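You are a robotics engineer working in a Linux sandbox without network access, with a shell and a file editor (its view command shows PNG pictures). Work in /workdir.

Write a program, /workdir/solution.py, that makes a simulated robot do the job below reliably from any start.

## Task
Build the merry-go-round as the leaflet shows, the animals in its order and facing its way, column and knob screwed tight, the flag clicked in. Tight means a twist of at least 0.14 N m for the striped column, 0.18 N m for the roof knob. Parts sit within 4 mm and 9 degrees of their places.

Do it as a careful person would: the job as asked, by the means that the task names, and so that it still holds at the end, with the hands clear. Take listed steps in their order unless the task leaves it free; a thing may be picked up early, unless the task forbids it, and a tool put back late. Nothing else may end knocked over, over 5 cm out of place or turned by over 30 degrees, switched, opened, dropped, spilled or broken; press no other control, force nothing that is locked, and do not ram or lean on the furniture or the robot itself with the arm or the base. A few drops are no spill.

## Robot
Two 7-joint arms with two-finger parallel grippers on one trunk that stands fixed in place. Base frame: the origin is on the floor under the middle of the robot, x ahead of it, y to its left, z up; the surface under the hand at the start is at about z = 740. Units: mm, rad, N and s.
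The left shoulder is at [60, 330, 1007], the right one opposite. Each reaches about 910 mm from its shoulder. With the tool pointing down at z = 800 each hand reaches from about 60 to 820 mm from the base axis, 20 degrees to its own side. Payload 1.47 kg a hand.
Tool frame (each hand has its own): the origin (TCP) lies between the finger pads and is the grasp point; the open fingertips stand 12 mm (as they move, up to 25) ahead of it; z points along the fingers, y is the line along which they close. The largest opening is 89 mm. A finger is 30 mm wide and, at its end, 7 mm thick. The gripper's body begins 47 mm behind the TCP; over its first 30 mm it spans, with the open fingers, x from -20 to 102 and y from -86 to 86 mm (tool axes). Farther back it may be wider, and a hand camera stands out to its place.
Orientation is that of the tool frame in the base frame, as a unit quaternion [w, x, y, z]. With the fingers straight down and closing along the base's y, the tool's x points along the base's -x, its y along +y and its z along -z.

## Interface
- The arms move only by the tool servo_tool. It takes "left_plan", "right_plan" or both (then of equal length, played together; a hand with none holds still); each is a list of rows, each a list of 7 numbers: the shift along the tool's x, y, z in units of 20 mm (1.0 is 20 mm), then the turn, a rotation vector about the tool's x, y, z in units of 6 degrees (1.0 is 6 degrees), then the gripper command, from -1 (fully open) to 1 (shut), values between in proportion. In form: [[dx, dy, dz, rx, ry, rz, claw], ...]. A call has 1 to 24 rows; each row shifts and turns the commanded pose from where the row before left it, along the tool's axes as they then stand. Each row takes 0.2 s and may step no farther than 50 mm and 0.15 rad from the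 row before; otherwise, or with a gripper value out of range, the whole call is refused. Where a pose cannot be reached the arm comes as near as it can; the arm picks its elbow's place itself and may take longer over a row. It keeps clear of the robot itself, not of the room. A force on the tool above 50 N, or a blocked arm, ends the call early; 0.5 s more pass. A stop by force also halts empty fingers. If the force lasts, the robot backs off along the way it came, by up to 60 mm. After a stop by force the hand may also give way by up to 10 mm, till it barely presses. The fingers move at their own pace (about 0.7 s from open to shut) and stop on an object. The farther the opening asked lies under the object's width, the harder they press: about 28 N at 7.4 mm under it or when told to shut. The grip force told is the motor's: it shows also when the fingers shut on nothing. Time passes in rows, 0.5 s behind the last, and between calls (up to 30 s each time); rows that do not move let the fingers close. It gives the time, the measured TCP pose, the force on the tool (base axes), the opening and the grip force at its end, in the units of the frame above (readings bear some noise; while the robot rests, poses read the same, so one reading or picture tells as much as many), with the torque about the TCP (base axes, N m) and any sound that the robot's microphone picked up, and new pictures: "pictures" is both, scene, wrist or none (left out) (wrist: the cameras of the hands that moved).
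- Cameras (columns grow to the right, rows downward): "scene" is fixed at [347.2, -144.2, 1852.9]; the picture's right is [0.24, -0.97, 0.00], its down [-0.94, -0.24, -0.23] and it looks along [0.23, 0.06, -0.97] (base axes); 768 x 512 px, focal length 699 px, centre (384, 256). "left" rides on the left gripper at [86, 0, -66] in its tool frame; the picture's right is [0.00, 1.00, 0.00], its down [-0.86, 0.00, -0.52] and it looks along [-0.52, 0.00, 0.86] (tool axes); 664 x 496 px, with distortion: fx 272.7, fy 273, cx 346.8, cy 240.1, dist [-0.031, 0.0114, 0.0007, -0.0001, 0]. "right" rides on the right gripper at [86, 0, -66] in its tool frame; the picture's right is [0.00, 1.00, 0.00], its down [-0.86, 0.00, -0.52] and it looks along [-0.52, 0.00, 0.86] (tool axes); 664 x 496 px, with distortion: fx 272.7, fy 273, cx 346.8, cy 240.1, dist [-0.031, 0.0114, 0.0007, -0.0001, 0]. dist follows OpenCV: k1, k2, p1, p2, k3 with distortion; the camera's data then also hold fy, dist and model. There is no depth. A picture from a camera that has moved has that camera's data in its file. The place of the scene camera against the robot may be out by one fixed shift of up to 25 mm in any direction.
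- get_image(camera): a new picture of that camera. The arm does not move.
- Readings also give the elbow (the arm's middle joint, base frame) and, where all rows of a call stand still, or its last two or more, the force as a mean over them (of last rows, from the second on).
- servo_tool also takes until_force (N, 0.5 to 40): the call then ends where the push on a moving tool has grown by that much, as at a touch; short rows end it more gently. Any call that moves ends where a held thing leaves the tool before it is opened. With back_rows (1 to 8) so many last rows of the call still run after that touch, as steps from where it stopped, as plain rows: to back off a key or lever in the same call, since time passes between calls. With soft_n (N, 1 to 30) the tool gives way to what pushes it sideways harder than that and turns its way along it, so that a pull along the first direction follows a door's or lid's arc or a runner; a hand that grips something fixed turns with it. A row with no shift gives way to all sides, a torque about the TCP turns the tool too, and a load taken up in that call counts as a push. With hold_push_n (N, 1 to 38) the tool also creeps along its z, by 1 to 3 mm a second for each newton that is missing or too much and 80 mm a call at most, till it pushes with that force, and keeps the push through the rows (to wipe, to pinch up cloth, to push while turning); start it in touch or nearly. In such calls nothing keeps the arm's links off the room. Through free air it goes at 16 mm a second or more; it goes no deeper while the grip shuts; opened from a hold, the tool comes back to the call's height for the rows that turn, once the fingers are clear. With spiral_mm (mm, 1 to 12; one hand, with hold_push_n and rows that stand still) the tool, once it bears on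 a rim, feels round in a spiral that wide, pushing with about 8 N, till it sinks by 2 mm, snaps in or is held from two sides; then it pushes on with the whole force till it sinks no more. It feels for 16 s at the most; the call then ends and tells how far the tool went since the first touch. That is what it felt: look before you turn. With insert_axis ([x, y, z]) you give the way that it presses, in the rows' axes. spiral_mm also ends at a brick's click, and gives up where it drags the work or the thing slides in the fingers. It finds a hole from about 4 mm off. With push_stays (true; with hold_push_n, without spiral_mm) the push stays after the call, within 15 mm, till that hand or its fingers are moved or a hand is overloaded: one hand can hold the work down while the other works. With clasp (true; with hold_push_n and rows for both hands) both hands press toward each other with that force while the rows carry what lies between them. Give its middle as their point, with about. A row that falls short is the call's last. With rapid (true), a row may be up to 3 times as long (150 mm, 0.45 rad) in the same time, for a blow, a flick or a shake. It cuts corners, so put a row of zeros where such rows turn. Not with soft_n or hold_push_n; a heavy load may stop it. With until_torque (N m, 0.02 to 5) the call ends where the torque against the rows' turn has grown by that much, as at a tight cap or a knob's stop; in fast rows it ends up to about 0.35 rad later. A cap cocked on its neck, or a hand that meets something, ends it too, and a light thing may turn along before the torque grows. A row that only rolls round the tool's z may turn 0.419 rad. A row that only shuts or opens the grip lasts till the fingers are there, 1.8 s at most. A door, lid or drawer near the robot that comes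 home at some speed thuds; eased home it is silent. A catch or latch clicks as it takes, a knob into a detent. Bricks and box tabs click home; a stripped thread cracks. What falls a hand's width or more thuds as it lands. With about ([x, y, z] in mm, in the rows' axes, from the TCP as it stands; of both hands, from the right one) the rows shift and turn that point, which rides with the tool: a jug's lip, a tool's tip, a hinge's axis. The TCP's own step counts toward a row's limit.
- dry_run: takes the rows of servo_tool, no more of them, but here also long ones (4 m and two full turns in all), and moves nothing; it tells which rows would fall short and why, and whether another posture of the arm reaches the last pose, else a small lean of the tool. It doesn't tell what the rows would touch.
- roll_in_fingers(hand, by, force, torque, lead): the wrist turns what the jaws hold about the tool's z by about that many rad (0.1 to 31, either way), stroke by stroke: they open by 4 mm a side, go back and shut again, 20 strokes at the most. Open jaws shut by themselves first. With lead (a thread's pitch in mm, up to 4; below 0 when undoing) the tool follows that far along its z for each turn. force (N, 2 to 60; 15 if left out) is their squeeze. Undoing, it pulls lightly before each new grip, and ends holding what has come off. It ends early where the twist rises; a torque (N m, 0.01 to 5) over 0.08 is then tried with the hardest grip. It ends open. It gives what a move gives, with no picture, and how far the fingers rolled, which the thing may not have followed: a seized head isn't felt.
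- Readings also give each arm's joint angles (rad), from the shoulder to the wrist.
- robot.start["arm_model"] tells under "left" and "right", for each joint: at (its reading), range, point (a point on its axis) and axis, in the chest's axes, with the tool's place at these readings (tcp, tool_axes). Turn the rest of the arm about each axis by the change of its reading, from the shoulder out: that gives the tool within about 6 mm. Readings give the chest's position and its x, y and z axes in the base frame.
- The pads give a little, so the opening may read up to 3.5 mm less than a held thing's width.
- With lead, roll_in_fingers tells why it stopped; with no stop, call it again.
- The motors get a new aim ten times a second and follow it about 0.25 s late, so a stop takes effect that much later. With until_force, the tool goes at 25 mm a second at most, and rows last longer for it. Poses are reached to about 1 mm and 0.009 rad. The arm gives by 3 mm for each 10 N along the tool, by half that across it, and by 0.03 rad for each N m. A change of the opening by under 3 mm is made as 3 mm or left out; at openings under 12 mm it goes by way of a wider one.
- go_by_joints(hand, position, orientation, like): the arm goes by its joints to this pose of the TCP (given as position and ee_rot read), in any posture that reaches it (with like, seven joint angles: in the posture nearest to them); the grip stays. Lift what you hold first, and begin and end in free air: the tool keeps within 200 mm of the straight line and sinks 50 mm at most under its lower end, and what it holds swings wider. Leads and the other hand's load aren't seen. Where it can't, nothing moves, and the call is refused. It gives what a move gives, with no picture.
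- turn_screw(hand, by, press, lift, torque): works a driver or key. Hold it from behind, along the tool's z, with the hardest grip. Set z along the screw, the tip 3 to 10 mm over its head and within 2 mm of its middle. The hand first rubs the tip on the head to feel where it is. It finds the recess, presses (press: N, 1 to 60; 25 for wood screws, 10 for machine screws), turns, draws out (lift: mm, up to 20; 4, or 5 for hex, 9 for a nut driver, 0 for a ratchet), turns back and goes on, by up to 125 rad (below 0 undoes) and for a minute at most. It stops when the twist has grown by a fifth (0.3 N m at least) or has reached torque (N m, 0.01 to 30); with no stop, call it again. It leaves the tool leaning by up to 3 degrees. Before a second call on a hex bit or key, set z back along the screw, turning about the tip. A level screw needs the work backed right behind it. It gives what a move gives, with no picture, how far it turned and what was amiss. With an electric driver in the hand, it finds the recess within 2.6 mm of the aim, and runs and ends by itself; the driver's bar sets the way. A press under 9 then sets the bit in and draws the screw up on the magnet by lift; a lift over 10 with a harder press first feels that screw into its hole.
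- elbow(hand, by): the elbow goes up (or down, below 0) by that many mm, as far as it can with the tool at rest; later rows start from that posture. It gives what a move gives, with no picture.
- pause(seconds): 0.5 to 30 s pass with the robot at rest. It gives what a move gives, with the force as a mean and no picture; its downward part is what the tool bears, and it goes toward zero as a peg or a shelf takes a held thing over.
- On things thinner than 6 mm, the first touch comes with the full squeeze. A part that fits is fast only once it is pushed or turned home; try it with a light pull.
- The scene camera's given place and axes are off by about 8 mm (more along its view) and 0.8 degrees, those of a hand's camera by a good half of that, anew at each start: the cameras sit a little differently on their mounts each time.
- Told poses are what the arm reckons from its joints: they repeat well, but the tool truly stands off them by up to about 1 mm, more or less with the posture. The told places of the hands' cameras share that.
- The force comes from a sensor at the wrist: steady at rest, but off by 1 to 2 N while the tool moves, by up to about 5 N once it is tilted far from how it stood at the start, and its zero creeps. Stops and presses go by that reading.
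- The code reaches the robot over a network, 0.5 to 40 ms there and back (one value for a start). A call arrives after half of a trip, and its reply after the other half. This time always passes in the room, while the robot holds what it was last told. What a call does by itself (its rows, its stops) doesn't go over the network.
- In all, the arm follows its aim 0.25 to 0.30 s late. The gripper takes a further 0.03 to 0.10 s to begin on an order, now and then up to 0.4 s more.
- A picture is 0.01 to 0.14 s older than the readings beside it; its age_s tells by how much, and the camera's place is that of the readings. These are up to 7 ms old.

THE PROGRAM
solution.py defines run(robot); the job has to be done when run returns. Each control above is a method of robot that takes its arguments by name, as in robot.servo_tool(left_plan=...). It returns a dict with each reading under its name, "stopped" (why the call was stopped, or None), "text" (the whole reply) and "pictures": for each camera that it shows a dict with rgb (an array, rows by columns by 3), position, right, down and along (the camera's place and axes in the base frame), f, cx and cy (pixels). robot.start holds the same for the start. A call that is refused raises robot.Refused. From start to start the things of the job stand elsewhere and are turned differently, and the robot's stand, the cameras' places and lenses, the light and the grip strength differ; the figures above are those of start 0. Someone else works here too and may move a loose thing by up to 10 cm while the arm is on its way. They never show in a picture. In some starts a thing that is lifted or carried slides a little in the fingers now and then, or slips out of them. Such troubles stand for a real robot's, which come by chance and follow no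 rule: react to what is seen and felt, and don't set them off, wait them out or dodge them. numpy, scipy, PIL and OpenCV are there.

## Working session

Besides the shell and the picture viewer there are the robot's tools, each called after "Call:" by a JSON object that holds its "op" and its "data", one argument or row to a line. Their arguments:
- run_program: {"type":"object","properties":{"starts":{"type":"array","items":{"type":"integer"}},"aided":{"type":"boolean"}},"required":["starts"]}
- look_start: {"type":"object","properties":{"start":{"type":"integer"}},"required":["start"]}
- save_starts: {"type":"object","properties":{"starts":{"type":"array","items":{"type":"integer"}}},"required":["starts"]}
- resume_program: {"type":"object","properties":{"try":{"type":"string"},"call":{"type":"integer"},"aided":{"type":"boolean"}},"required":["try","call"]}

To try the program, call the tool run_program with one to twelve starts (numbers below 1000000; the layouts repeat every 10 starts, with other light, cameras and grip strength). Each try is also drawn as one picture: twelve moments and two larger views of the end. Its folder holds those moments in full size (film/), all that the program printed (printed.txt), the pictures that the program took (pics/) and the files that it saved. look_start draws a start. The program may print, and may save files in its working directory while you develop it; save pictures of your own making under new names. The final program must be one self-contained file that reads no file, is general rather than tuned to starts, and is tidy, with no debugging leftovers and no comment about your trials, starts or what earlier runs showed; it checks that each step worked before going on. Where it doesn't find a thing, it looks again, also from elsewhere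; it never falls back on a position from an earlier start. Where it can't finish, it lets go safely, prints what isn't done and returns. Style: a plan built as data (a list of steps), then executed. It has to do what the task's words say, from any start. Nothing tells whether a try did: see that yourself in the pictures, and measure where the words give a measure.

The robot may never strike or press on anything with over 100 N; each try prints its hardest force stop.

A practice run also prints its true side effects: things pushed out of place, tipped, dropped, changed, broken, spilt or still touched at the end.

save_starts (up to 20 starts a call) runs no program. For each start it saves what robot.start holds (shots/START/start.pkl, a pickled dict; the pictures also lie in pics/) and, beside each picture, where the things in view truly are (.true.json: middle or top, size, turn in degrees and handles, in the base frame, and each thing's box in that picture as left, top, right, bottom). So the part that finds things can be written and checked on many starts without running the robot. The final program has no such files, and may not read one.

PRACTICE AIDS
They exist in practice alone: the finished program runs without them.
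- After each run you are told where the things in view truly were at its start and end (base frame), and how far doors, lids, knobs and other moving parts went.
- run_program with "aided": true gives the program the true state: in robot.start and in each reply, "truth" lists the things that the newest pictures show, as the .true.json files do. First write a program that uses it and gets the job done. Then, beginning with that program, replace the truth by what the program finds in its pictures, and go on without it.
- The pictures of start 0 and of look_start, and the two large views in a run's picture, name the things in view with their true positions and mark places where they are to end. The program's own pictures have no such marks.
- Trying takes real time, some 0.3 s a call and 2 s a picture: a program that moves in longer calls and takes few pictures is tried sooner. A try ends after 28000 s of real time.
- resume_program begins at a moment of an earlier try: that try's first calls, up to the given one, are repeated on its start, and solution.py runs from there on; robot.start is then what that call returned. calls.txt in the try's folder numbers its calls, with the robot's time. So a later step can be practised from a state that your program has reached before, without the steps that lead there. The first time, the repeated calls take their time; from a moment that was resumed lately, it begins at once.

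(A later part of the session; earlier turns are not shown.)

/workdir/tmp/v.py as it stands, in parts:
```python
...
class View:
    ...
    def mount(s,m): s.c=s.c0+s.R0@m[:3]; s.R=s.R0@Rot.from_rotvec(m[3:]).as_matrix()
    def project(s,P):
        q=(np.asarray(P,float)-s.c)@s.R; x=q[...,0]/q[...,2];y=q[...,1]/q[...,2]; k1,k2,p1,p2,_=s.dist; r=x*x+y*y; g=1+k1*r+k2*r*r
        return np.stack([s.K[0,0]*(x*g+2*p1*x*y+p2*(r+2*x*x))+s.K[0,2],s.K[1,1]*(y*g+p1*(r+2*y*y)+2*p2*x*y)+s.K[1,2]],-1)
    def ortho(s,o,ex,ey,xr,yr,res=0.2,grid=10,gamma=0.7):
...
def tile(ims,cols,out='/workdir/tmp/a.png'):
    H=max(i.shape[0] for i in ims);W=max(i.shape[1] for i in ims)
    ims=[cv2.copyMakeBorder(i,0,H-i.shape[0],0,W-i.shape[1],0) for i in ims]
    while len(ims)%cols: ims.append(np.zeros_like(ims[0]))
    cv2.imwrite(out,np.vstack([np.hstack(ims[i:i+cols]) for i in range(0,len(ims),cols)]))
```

View /workdir/tmp/a.png

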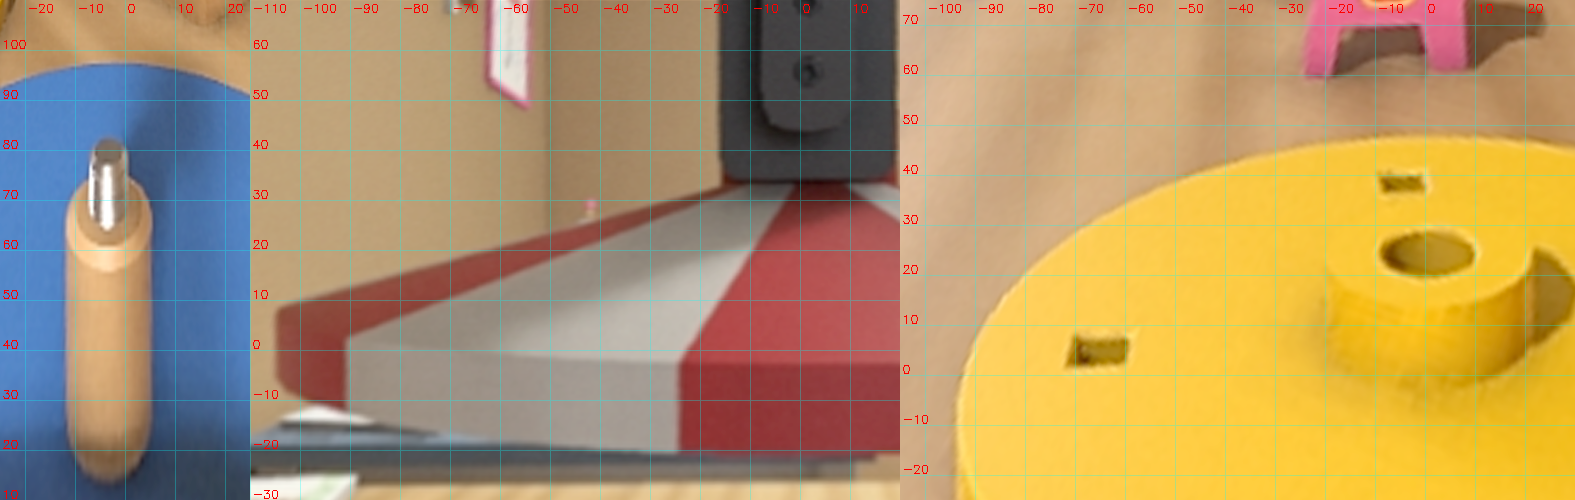

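```bash
cd /workdir; cat > dev/10_geometry.py <<'E'
"""Builds the toy merry-go-round that the leaflet shows.

Every part is known by its shape and colour.  The hand cameras are calibrated on the parts themselves, each part is
measured again right before it is gripped and while it is held, and each step is checked before the next begins.
Lengths are in mm, poses are 4 x 4 matrices in the robot's base frame.
"""
import itertools
import math
from dataclasses import dataclass, field

import cv2
import numpy as np
from scipy.spatial.transform import Rotation

rad = math.radians
X, Y, Z = np.eye(3)
TABLE_Z = 740.0


# ---------------------------------------------------------------------------------------------------- poses

def unit(v):
    v = np.asarray(v, float)
    return v / np.maximum(np.linalg.norm(v, axis=-1, keepdims=True), 1e-12)


def norm(v):
    return float(np.linalg.norm(v))


def rot(vector):
    return cv2.Rodrigues(np.asarray(vector, float))[0]


def rotvec(matrix):
    return Rotation.from_matrix(matrix[:3, :3]).as_rotvec()


def pose(position=(0, 0, 0), rotation=np.eye(3)):
    T = np.eye(4)
    T[:3, :3], T[:3, 3] = rotation, position
    return T


def inv(T):
    return pose(-T[:3, :3].T @ T[:3, 3], T[:3, :3].T)


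def apply(T, points):
    return np.asarray(points, float) @ T[:3, :3].T + T[:3, 3]


def shifted(T, offset):
    return pose(T[:3, 3] + offset, T[:3, :3])


def turned(T, vector, point):
    """T after a turn by the rotation vector about the point."""
    R = rot(vector)
    return pose(point - R @ point, R) @ T


def blend(A, B, share):
    return pose(A[:3, 3] + share * (B[:3, 3] - A[:3, 3]), A[:3, :3] @ rot(share * rotvec(inv(A) @ B)))


def heading(v):
    return math.atan2(v[1], v[0])


def level(angle):
    return np.array([math.cos(angle), math.sin(angle), 0.0])


def wrap(angle, period=2 * math.pi):
    return (angle + period / 2) % period - period / 2


def angle_between(a, b):
    return math.acos(np.clip(unit(a) @ unit(b), -1, 1))


E
cat > dev/20_mesh.py <<'E'
# ---------------------------------------------------------------------------------------------------- shapes

def lathe(profile, sides=48, phase=0.0):
    """Faces of a body of revolution; the profile (radius, height) runs from the bottom round the outside to the top."""
    angles = (np.arange(sides + 1) + phase) * 2 * math.pi / sides
    rings = [np.c_[r * np.cos(angles), r * np.sin(angles), np.full(sides + 1, z)] for r, z in profile]
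    return [np.array([a[k], a[k + 1], b[k + 1], b[k]]) for a, b in zip(rings, rings[1:]) for k in range(sides)]


def bar(profile):
    """Like lathe, with a square section; the profile gives half widths."""
    return lathe([(r * math.sqrt(2), z) for r, z in profile], 4, 0.5)


def slab(outline, thickness):
    """Faces of an outline (x, z; anticlockwise) drawn out along y."""
    near, far = (np.array([(x, y, z) for x, z in outline], float) for y in (-thickness / 2, thickness / 2))
    return [near, far[::-1]] + [np.array([near[k], near[k - 1], far[k - 1], far[k]]) for k in range(len(near))]


def square_rim(corners):
    """The rim of an upright square hole (corners anticlockwise from above) as edges."""
    corners = np.array(corners, float)
    top = unit(np.cross(corners[2] - corners[0], corners[3] - corners[1]))
    return [(corners[k - 1], corners[k], top, unit(np.cross(Z, corners[k] - corners[k - 1]))) for k in range(4)]


class Shape:
    """A polyhedron, kept as points along its edges (to match with pictures) and as triangles (to see what it hides)."""

    def __init__(self, faces, rims=()):
        sides, triangles, normals = {}, [], []
        for face in faces:
            normal = unit(np.cross(face, np.roll(face, -1, 0)).sum(0))
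            keys = [tuple(np.round(p, 3)) for p in face]
            for k in range(len(face)):
                if keys[k - 1] != keys[k]:
                    sides.setdefault(frozenset((keys[k - 1], keys[k])), [face[k - 1], face[k]]).append(normal)
                if k > 1 and len({keys[0], keys[k - 1], keys[k]}) == 3:
                    triangles.append((face[0], face[k - 1], face[k]))
                    normals.append(normal)
        edges = [(*e[:3], e[-1]) for e in sides.values()]
        samples = []
        for number, (a, b, n1, n2) in enumerate(edges + list(rims)):
            count = max(1, round(norm(b - a) / 1.5))
            samples += [(*(a + (b - a) * (k + 0.5) / count), *unit(b - a), *n1, *n2, number >= len(edges))
                        for k in range(count)]
        samples = np.array(samples)
        self.cloud = samples[np.unique(np.round(samples[:, :3] / 4), axis=0, return_index=True)[1], :3]
        bend = (samples[:, 6:9] * samples[:, 9:12]).sum(1)
        samples, bend = samples[bend < 0.9999], bend[bend < 0.9999]
        self.points, self.tangents, self.normals1, self.normals2 = (samples[:, k:k + 3] for k in (0, 3, 6, 9))
        self.sharp, self.rim = bend < 0.8, samples[:, 12] > 0
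        self.triangles, self.normals = np.array(triangles), np.array(normals)
        self.corners = np.unique(np.round(self.triangles.reshape(-1, 3), 3), axis=0)
        self.middle = (self.corners.min(0) + self.corners.max(0)) / 2
        self.radius = float(np.linalg.norm(self.corners - self.middle, axis=1).max())


E
cat > tmp/cal5.py <<'E'
# rough calibration + dims for start 5 from circles (dev)
import sys,glob; sys.path.insert(0,'/workdir/tmp')
from v import *
from scipy.optimize import least_squares
from scipy.ndimage import map_coordinates
def measure(v,P,Tn,r):
    uv=v.project(P); t=v.project(P+0.1*Tn)-uv; t/=np.linalg.norm(t,axis=1)[:,None]; n=np.c_[t[:,1],-t[:,0]]
    s=np.arange(-r-1,r+1.01,0.25); img=v.rgb.astype(np.float32)
    pts=uv[:,None,None]+s[None,:,None,None]*n[:,None,None]+np.array([-1,0,1])[None,None,:,None]*t[:,None,None]
    pts=pts.astype(np.float32).reshape(len(P),-1,2)
    c=cv2.remap(img,pts[...,0],pts[...,1],cv2.INTER_CUBIC).reshape(len(P),len(s),3,3).mean(2)
    g=np.linalg.norm(c[:,8:]-c[:,:-8],axis=2); ss=s[4:-4]; k=g.argmax(1)
    ok=(k>0)&(k<len(ss)-1)&(g.max(1)>20)&(uv[:,0]>8)&(uv[:,0]<655)&(uv[:,1]>8)&(uv[:,1]<295)
    return ok,n,(n*uv).sum(1)+ss[k]
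def run(files,curves,x0,sig,names):
    V=[View(f) for f in files]; x=np.r_[np.zeros(6),x0]; s=np.r_[5,5,5,.01,.01,.01,sig]; xp=x.copy()
    for r in (10,8,6,4,3,2,2):
        obs=[]
        for v in V:
            v.mount(x[:6]); P,Tn,N=curves(x[6:]); ok,n,d=measure(v,P,Tn,r); ok&=((v.c-P)*N).sum(1)>0.15*np.linalg.norm(v.c-P,axis=1); obs.append((ok,n,d))
        def res(x):
            P=curves(x[6:])[0]; o=[]
            for v,(ok,n,d) in zip(V,obs):
                v.mount(x[:6]); o.append(((v.project(P[ok])*n[ok]).sum(1)-d[ok]))
            return np.concatenate(o+[(x-xp)/s*0.5])
        x=least_squares(res,x,loss='cauchy',f_scale=r/5,x_scale=s).x
    e=res(x); print(len(e),'mad',np.median(abs(e)).round(3),x[:3].round(2),np.degrees(x[3:6]).round(2)); print(dict(zip(names,x[6:].round(2).tolist())))
    return x,V
def circ(x,y,r,z,n=90,nr=0,nz=1):
    a=np.arange(n)*2*np.pi/n; c=np.c_[np.cos(a),np.sin(a),0*a]
    return c*r+[x,y,740+z],np.c_[-c[:,1],c[:,0],0*a],c*nr+[0,0,nz]
def cat(*L): return [np.vstack(k) for k in zip(*L)]
def sq(x,y,yaw,h,z):
    o=[]
    for k in range(4):
        e=np.array([np.cos(yaw+k*np.pi/2),np.sin(yaw+k*np.pi/2),0]);t=np.array([-e[1],e[0],0])
        P=np.array([x,y,740+z])+h*e+np.linspace(-3,3,4)[:,None]*t; o.append((P,P*0+t,P*0+[0,0,1]))
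    return cat(*o)
def plat(p):
    x,y,yaw,R,zt,rh,hr,H,hh,zh=p; yaw=np.radians(yaw)
    return cat(circ(x,y,R,zt),circ(x,y,hr,zh,40),circ(x,y,rh,zh,30),*[sq(x+H*np.cos(yaw+k*np.pi/2),y+H*np.sin(yaw+k*np.pi/2),yaw,hh,zt) for k in range(4)])
def roof(p):
    x,y,R,zr,hr,zh,rh,cx,cy,cr,cz,ch,bx,by,br,bz=p
    return cat(circ(x,y,R,zr,120),circ(x,y,hr,zh,40),circ(x,y,rh,zh,20),circ(cx,cy,cr,cz,30),circ(cx,cy,ch,cz,12),circ(bx,by,br,bz,30))
if __name__=='__main__':
    d='/workdir/runs/006_start5/'
    xl,V=run(sorted(glob.glob(d+'cal_left*.pkl'))+[d+'top_rabbit.pkl',d+'side_rabbit.pkl'],plat,[570,187,-3,91,15,9,20,65,5.5,33],[1,1,2,1,3,1,2,4,1,1],'x y yaw R zt rh hr H hh zh'.split())
    xr,V2=run(sorted(glob.glob(d+'cal_right*.pkl')),roof,[599,-286,96,11,18,46,4.5,429,-85,21,8,4.5,354,-335,24,8],[1,1,1,3,1,1,1,1,1,1,1,1,1,1,1,1],'x y R zr hr zh rh cx cy cr cz ch bx by br bz'.split())
    np.save(d+'m.npy',[xl[:6],xr[:6]])
    ims=[]
    for v,f,x in [(V[0],plat,xl),(V[4],plat,xl),(V2[0],roof,xr),(V2[4],roof,xr)]:
        im=cv2.resize(v.rgb[:330,150:550,::-1],None,fx=2,fy=2,interpolation=cv2.INTER_CUBIC)
        for u in v.project(f(x[6:])[0]):
            if abs(u).max()<2000: cv2.circle(im,tuple(((u-[150,0]+.5)*2-.5).round().astype(int).tolist()),1,(255,255,0),-1)
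        ims.append(im)
    tile(ims,2)
E
python3 tmp/cal5.py
```

```text
1249 mad 0.254 [-0.82  0.9   1.08] [-0.21 -0.08  0.28]
{'x': 569.67, 'y': 187.64, 'yaw': -2.41, 'R': 92.0, 'zt': 15.99, 'rh': 9.42, 'hr': 21.04, 'H': 65.83, 'hh': 5.06, 'zh': 32.5}
1069 mad 0.022 [  4.38  -4.47 -13.03] [-0.4  -0.05 -0.09]
{'x': 599.27, 'y': -286.37, 'R': 96.25, 'zr': 9.84, 'hr': 18.02, 'zh': 45.94, 'rh': -4.74, 'cx': 428.84, 'cy': -85.09, 'cr': 20.88, 'cz': 8.09, 'ch': 4.76, 'bx': 353.65, 'by': -335.95, 'br': 24.16, 'bz': 7.98}
```

View /workdir/tmp/a.png

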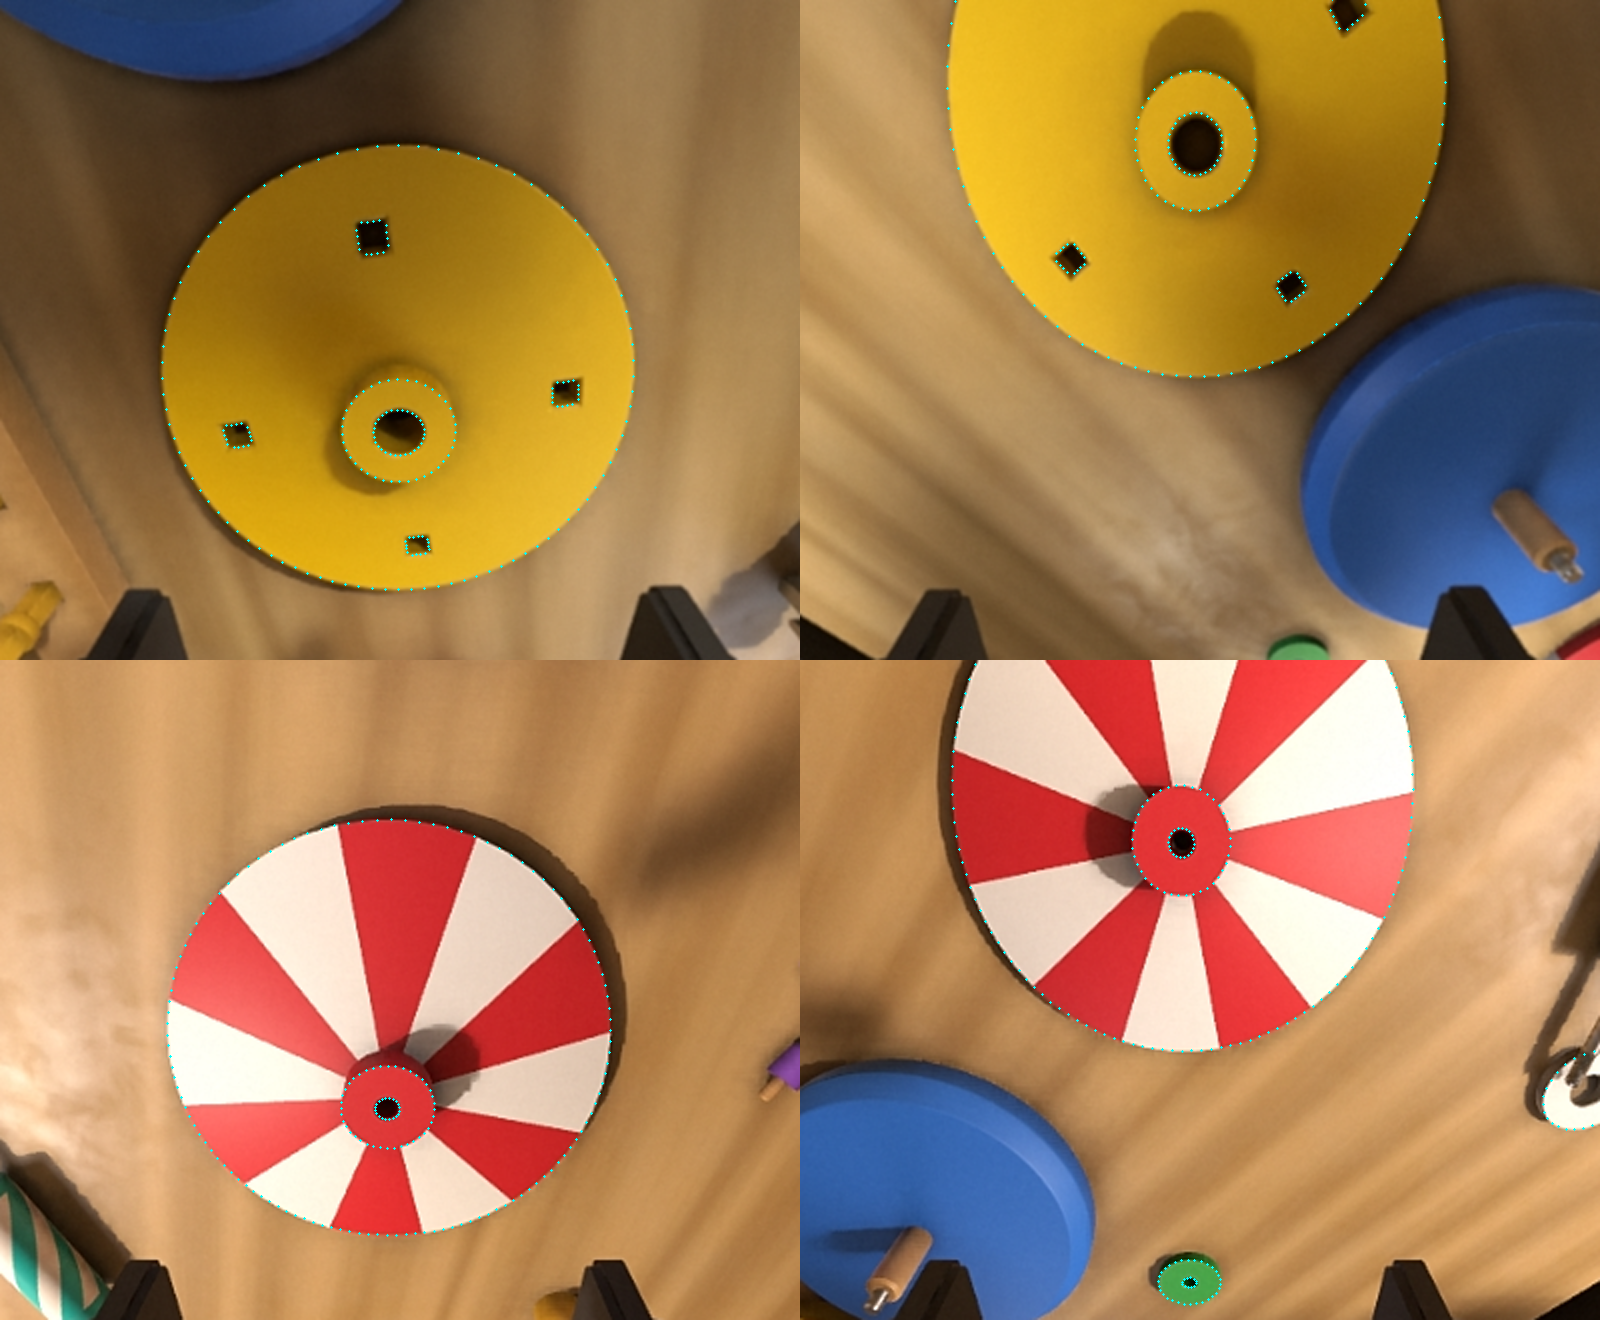

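```bash
cd /workdir; python3 - <<'E'
import sys; sys.path.insert(0,'tmp')
from v import *
d='runs/006_start5/'; ml,mr=np.load(d+'m.npy')
A={'pony':([378,306],-96,792),'elephant':([572,476],58,805),'rabbit':([580,374],179,792),'lion':([717,413],101,792)}
ims=[];ims2=[]
for n,(c,yaw,z) in A.items():
    v=View(d+f'h_side_{n}.pkl',mr); p,R=v.p['poses']['left']
    sg=1 if n=='elephant' else -1
    ims.append(v.ortho(p+R@[0,10,z-740],sg*R[:,0],-R[:,2],(-40,40),(-3,72),0.2))
    v=View(d+f'side_{n}.pkl',ml); e=np.array([np.cos(np.radians(yaw)),np.sin(np.radians(yaw)),0]); nn=np.array([-e[1],e[0],0]); o=np.array([*c,740.]); nn*=np.sign(nn@(v.c-o))
    ims2.append(v.ortho(o+10*nn,e,[0,0,1],(-40,40),(-3,72),0.2))
tile(ims+ims2,4)
E
```

```text
(no output)
```

View /workdir/tmp/a.png

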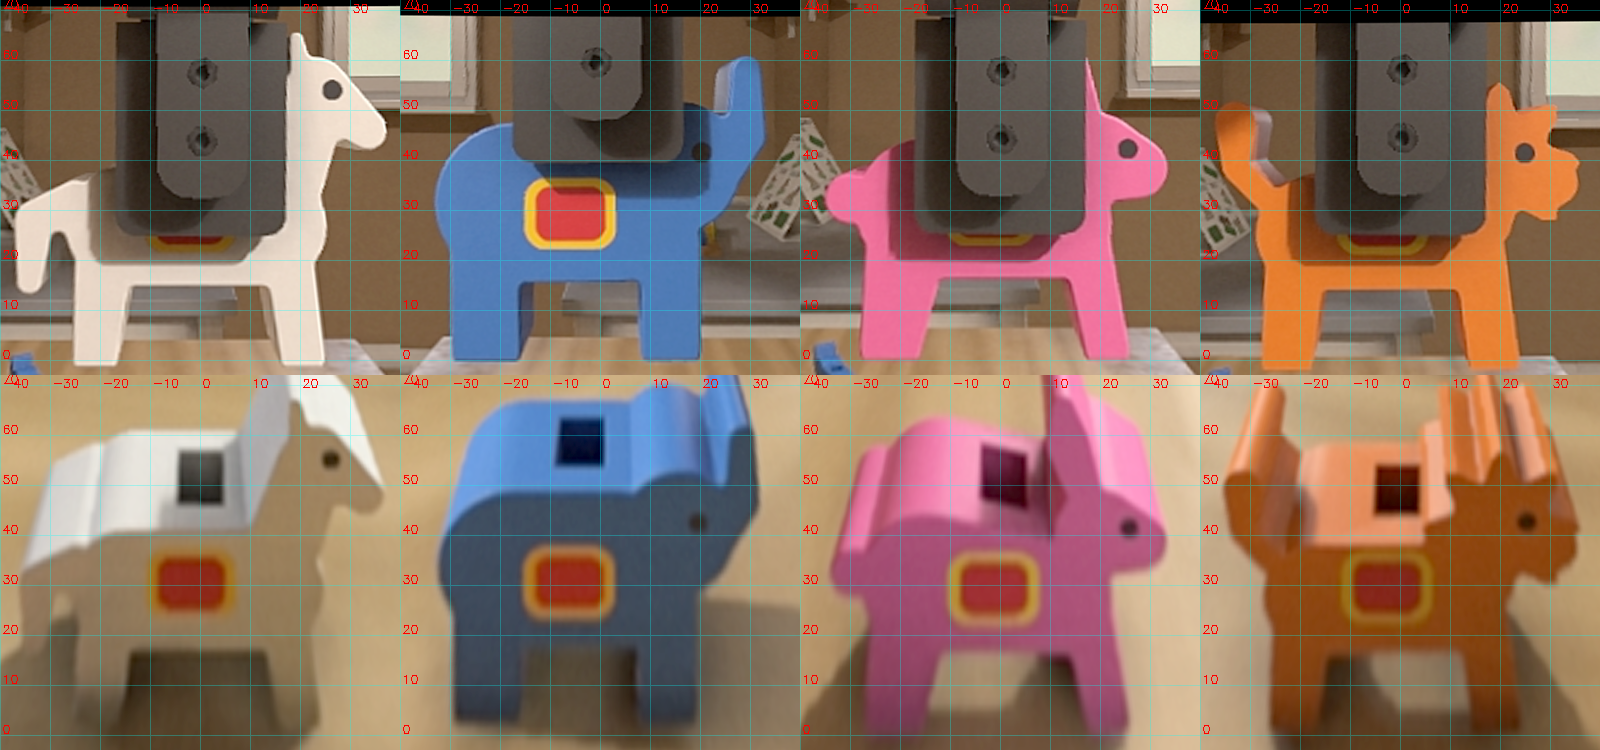

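```bash
cd /workdir; cat > dev/animals.txt <<'E'
OUTLINES = {  # side views of the animals: x forward from the square hole, z up from the feet
    'pony': [(-23.6, 0), (-15.2, 0), (-13, 16), (15.2, 16), (18.2, 0), (26.4, 0), (26.4, 6), (24.8, 20.6), (26.8, 26.6),
             (25.8, 33.6), (28.8, 44.8), (36, 43.2), (38.4, 45.4), (38.8, 48.2), (30.6, 58.6), (27.2, 61.2),
             (23.4, 61.8), (22, 66), (19.8, 66), (19.2, 57.5), (11.6, 40), (-13.4, 40), (-22.4, 37), (-33.4, 33),
             (-35.4, 30), (-35, 16.6), (-32.8, 14.4), (-30, 16), (-28.6, 25), (-26.8, 26.8), (-25.2, 25.4),
             (-23.4, 18)],
    'elephant': [(-23.6, 0), (-10.4, 0), (-10.2, 16), (14.4, 16), (14.6, 0), (25.8, 0), (26, 26.4), (31, 30.4),
                 (38.6, 43.6), (37.8, 58.4), (35.6, 60.6), (33, 59.4), (32, 49.6), (30, 48.8), (26, 51), (22.2, 51),
                 (18.2, 49.8), (13.2, 47), (-9.8, 47), (-16, 46.2), (-21, 43.4), (-25.4, 37.4), (-26.8, 30.6),
                 (-26, 25.6), (-24.2, 22.4)],
    'rabbit': [(-26.2, 0), (-14.6, 0), (-11, 16), (16.2, 16), (19.2, 0), (27.4, 0), (27.2, 5.6), (24, 21.6),
               (23.8, 30.6), (31.6, 32.4), (34.4, 34.8), (34.8, 38.6), (32.6, 43.2), (26.6, 47.6), (21.6, 49.4),
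               (18.8, 60), (15, 66.6), (11.5, 65.6), (11.8, 56.6), (14.6, 47.2), (11.4, 39), (5.4, 39.6),
               (-11.6, 43.8), (-19.6, 41.6), (-25.2, 37.6), (-30.4, 37), (-33, 33.6), (-33, 30.2), (-30.4, 27.6),
               (-26.6, 26.8), (-25.4, 21.6)],
    'lion': [(-24.2, 0), (-14.2, 0), (-12, 16), (15.2, 16), (17.4, 0), (27.2, 0), (26.6, 9.8), (24.6, 24.8),
             (26.8, 31.4), (34, 29.8), (35.4, 33.4), (38.6, 35.4), (39, 41.4), (34, 45.8), (34.6, 52.4), (26, 51.4),
             (24.4, 56.4), (22.4, 57), (19.8, 50.6), (13, 50), (13, 43.6), (7.6, 41.6), (7.4, 37.8), (-16.4, 37.8),
             (-21.6, 36.8), (-26.2, 41.8), (-25.6, 50.2), (-28.6, 53.2), (-32.6, 52.2), (-33.4, 46.8), (-32.2, 40.8),
             (-24.8, 32.2), (-25.4, 25.8), (-23.8, 19.8)],
}
E
python3 - <<'E'
import sys; sys.path.insert(0,'tmp')
from v import *
d='runs/006_start5/'; d2='runs/007_start5/'; ml,mr=np.load(d+'m.npy')
ims=[]
v=View(d+'h_side_pole.pkl',mr); p,R=v.p['poses']['left']
ims.append(v.ortho(p+R@[0,2,872-748],R[:,0],-R[:,2],(-15,15),(-3,57),0.15,5))
v=View(d+'h_bot_lion.pkl',mr); p,R=v.p['poses']['left']
ims.append(v.ortho(p+R@[0,0,792-756],R[:,1],R[:,0],(-15,15),(-30,30),0.15,5))
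for n,z,w in [('knob',37,18),('crown',26,12),('bearing',25,15),('roof',56,10)]:
    v=View(d2+f'h_bot_{n}.pkl',ml); p,R=v.p['poses']['right']
    ims.append(v.ortho(p+R@[0,0,z],R[:,1],R[:,0],(-w,w),(-30,30),0.15,5))
top=np.hstack(ims)
ims=[]
v=View(d2+'top_flag.pkl',mr); e=np.array([np.cos(np.radians(157)),np.sin(np.radians(157)),0]); nn=np.array([-e[1],e[0],0])
ims.append(v.ortho([771,-238,746],e,nn,(-35,35),(-30,30),0.15,5))
v=View(d+'g_front_20.pkl',mr); p,R=v.p['poses']['left']
ims.append(v.ortho(p+R@[-15,0,0],R[:,1],-R[:,2],(-90,90),(-30,130),0.4,10))
v=View(d+'g_side.pkl',mr); p,R=v.p['poses']['left']
ims.append(v.ortho(p,R[:,0],-R[:,2],(-50,130),(-30,130),0.4,10))
bot=np.hstack(ims); W=max(top.shape[1],bot.shape[1])
cv2.imwrite('tmp/a.png',np.vstack([cv2.copyMakeBorder(i,0,0,0,W-i.shape[1],0) for i in (top,bot)]))
E
```

```text
(no output)
```

View /workdir/tmp/a.png

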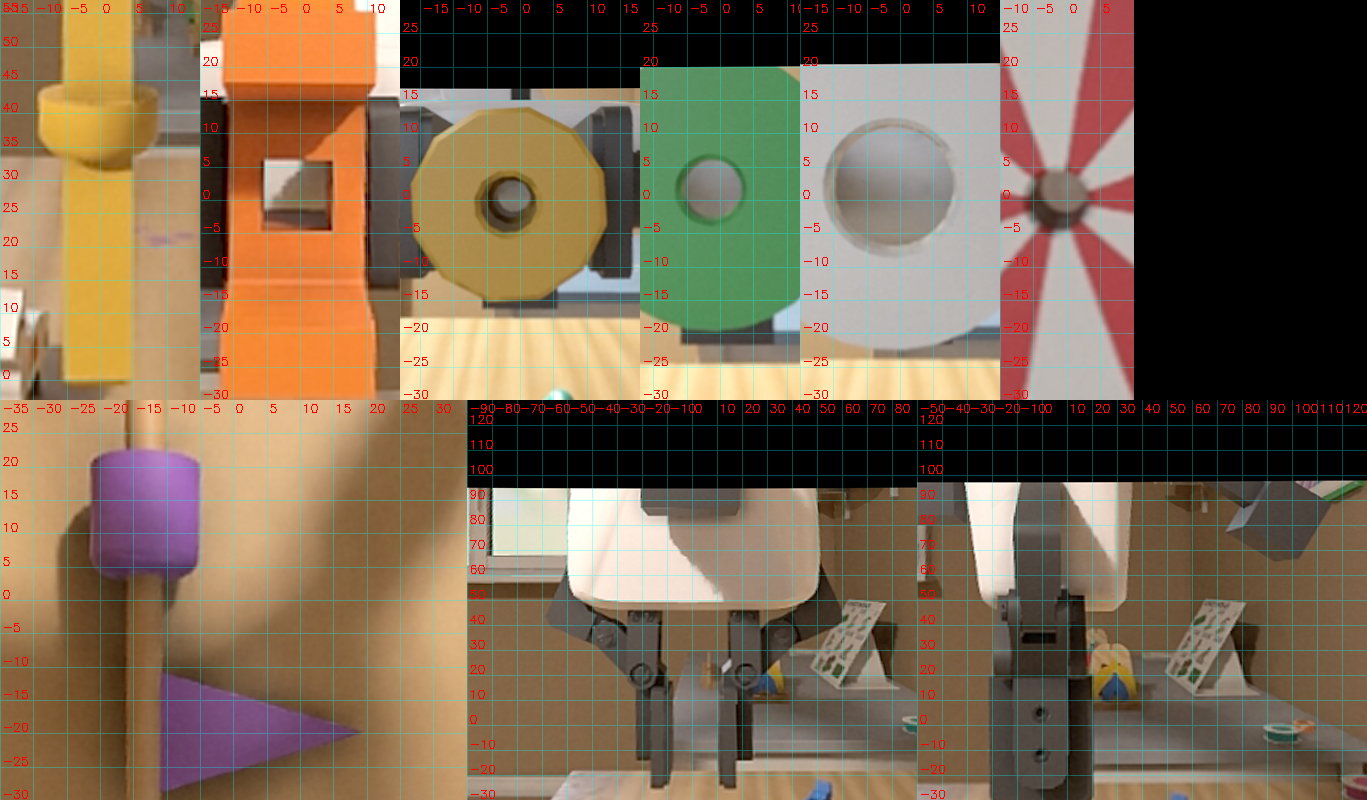

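```bash
cd /workdir; python3 - <<'E'
import sys; sys.path.insert(0,'tmp')
from v import *
d='runs/006_start5/'; d2='runs/007_start5/'; ml,mr=np.load(d+'m.npy')
def side(f,m,o,xr,yr,res=0.25,g=5):
    v=View(f,m); e=np.array(o)-v.c; el=np.degrees(np.arctan2(-e[2],np.hypot(*e[:2]))); print(f,v.c.round(),round(el)); e[2]=0; e/=np.linalg.norm(e)
    return v.ortho(o,[e[1],-e[0],0],[0,0,1],xr,yr,res,g)
a=side(d2+'base_side2.pkl',mr,[590,-30,740],(-15,15),(15,95),0.16)
v=View(d2+'base0.pkl',mr)
b=side(d+'cal_left1.pkl',ml,[590,-30,740],(-15,15),(15,95),0.16)
v=View(d2+'top_col.pkl',mr)
yaw=np.radians(26); e=np.array([np.cos(yaw),np.sin(yaw),0]); nn=np.array([-e[1],e[0],0])
v=View(d+'cal_right2.pkl',mr)
v=View(d2+'top_col.pkl',mr)
c=v.ortho([441,-384,756],e,nn,(-80,80),(-20,20),0.16,10)
yaw=np.radians(157-90); e=np.array([np.cos(yaw),np.sin(yaw),0]); nn=np.array([-e[1],e[0],0])
v=View(d2+'top_flag.pkl',mr); f=v.ortho([771,-238,746],e,nn,(-40,40),(-20,20),0.16,5)
k=side(d2+'own_knob.pkl',mr,[728,-430,740],(-20,20),(-5,35),0.16)
v=View(d2+'own_knob.pkl',mr); k2=v.ortho([728,-430,766],[0,1,0],[-1,0,0],(-20,20),(-20,20),0.16,5)
cv2.imwrite('tmp/a.png',np.hstack([a,b,np.vstack([c,np.hstack([f,k,k2])])]))
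E
cat > tmp/c2.py <<'E'
from cal5 import *
import cal5
d='/workdir/runs/006_start5/'; d2='/workdir/runs/007_start5/'
def base(p):
    x,y,R1,z1,R2,z2=p
    return cat(circ(x,y,R1,z1,nr=0.3),circ(x,y,R2,z2))
ml,mr=np.load(d+'m.npy')
ims=[]
for f in ['base0','base3','base_side']:
    v=View(d2+f+'.pkl',mr); e=v.c-[590,-30,0]; e[2]=0; e/=np.linalg.norm(e); print(v.c)
    ims.append(v.ortho([590,-30,764],[-e[1],e[0],0],-e,(70,110),(-20,20),0.16,5))
    ims.append(v.ortho([590,-30,764],[-e[1],e[0],0],-e,(-20,20),(-115,-75),0.16,5))
tile(ims,6,'/workdir/tmp/b.png')
a=cv2.imread('/workdir/tmp/a.png');b=cv2.imread('/workdir/tmp/b.png'); W=max(a.shape[1],b.shape[1])
cv2.imwrite('/workdir/tmp/a.png',np.vstack([cv2.copyMakeBorder(i,0,0,0,W-i.shape[1],0) for i in (a,b)]))
E
cd tmp; python3 c2.py
```

```text
runs/007_start5/base_side2.pkl [ 530. -108.  925.] 62
runs/006_start5/cal_left1.pkl [628. 188. 946.] 43
runs/007_start5/own_knob.pkl [ 826. -435.  851.] 49
[577.39651732  70.0812835  963.6134937 ]
[460.18120803  21.95096491 922.33050708]
[ 500.62702681 -143.49625424  945.93021095]
```

View /workdir/tmp/a.png

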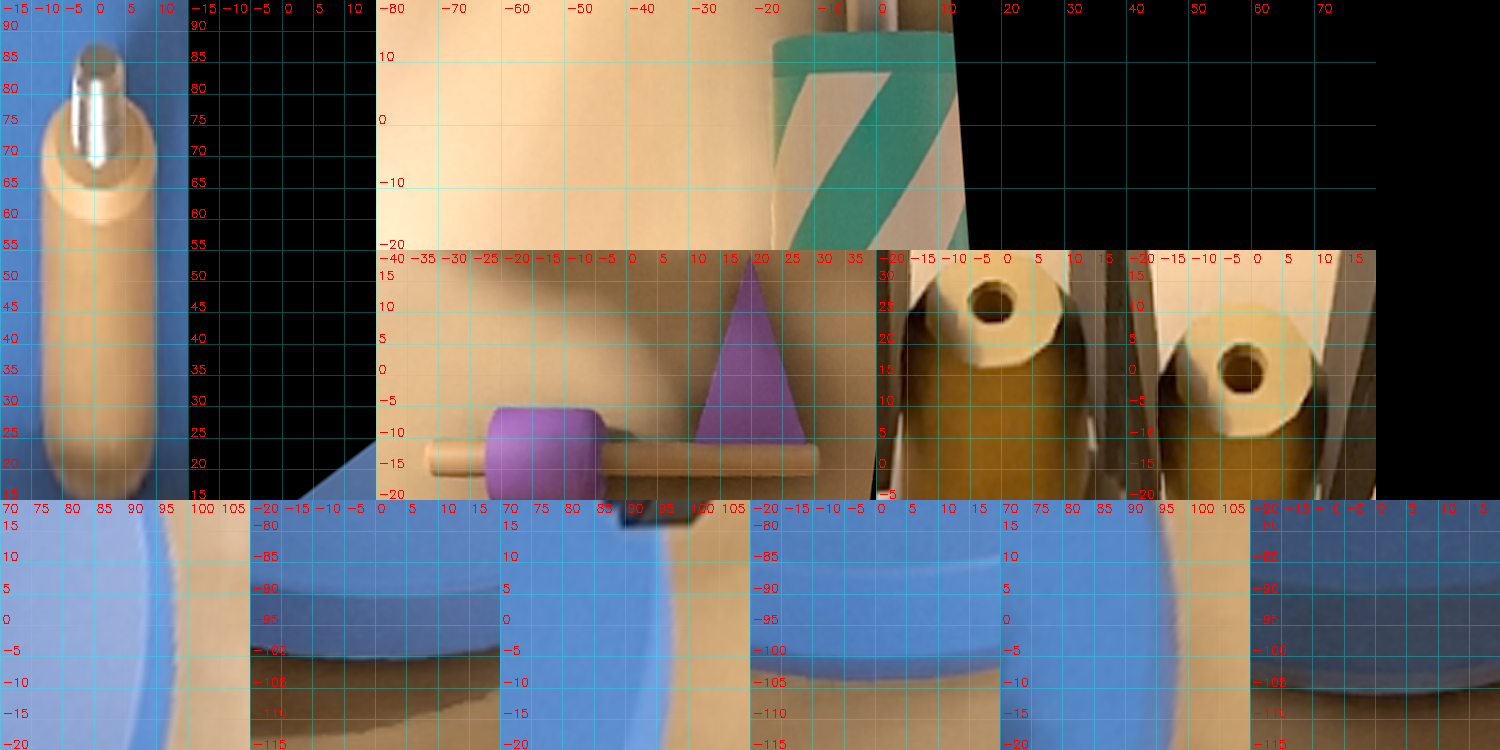

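```bash
cd /workdir
python3 - <<'E'
import sys,glob; sys.path.insert(0,'tmp')
from v import *
import re
for h in ('left','right'):
    A=[]
    for f in glob.glob('runs/00[67]_start5/*.pkl'):
        if 'scene' in f: continue
        v=View(f); p,R=v.p['poses'][h]; t=R.T@(v.c-p)
        if np.linalg.norm(t-[86,0,-66])<5: A.append(np.r_[t,Rot.from_matrix(R.T@v.R).as_rotvec()])
    A=np.array(A); print(h,len(A),A.mean(0).round(4),A.std(0).round(4))
# told camera vs command in the calibration views
for i,(psi,hh,off) in enumerate([(100,200,90),(0,190,60),(-100,200,90),(0,330,150),(-50,240,0),(50,170,120)]):
    v=View(f'runs/006_start5/cal_right{i}.pkl'); a=np.radians(psi); cam=np.array([599,-286,763.+hh])+off*np.array([np.cos(a),np.sin(a),0]); p,R=v.p['poses']['right']
    print((v.c-cam).round(1),(p-(cam-86*np.array([np.cos(a),np.sin(a),0])-[0,0,66])).round(1))
E
```

```text
left 30 [ 85.9058  -0.3859 -66.0949  -0.4261  -0.4256   1.5297] [0.1335 0.181  0.1618 0.0013 0.0011 0.0009]
right 47 [ 85.4927  -0.2463 -65.7813  -0.4272  -0.4266   1.5287] [0.1578 0.2124 0.2123 0.0017 0.0016 0.0013]
[-0.5 -0.5 -0.7] [-0.6 -0.4 -0.1]
[-0.1  0.2  0.1] [ 0.2 -0.4  0.2]
[ 0.9 -0.1  0.3] [ 1.2 -0.5  0.6]
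[-0.6  0.6 -0.1] [ 0.1 -0.2 -0.2]
[-0.2 -0.2  0.8] [ 0.5 -0.8  0.7]
[-0.7 -1.1  0.9] [ 0.  -0.8  0.6]
```

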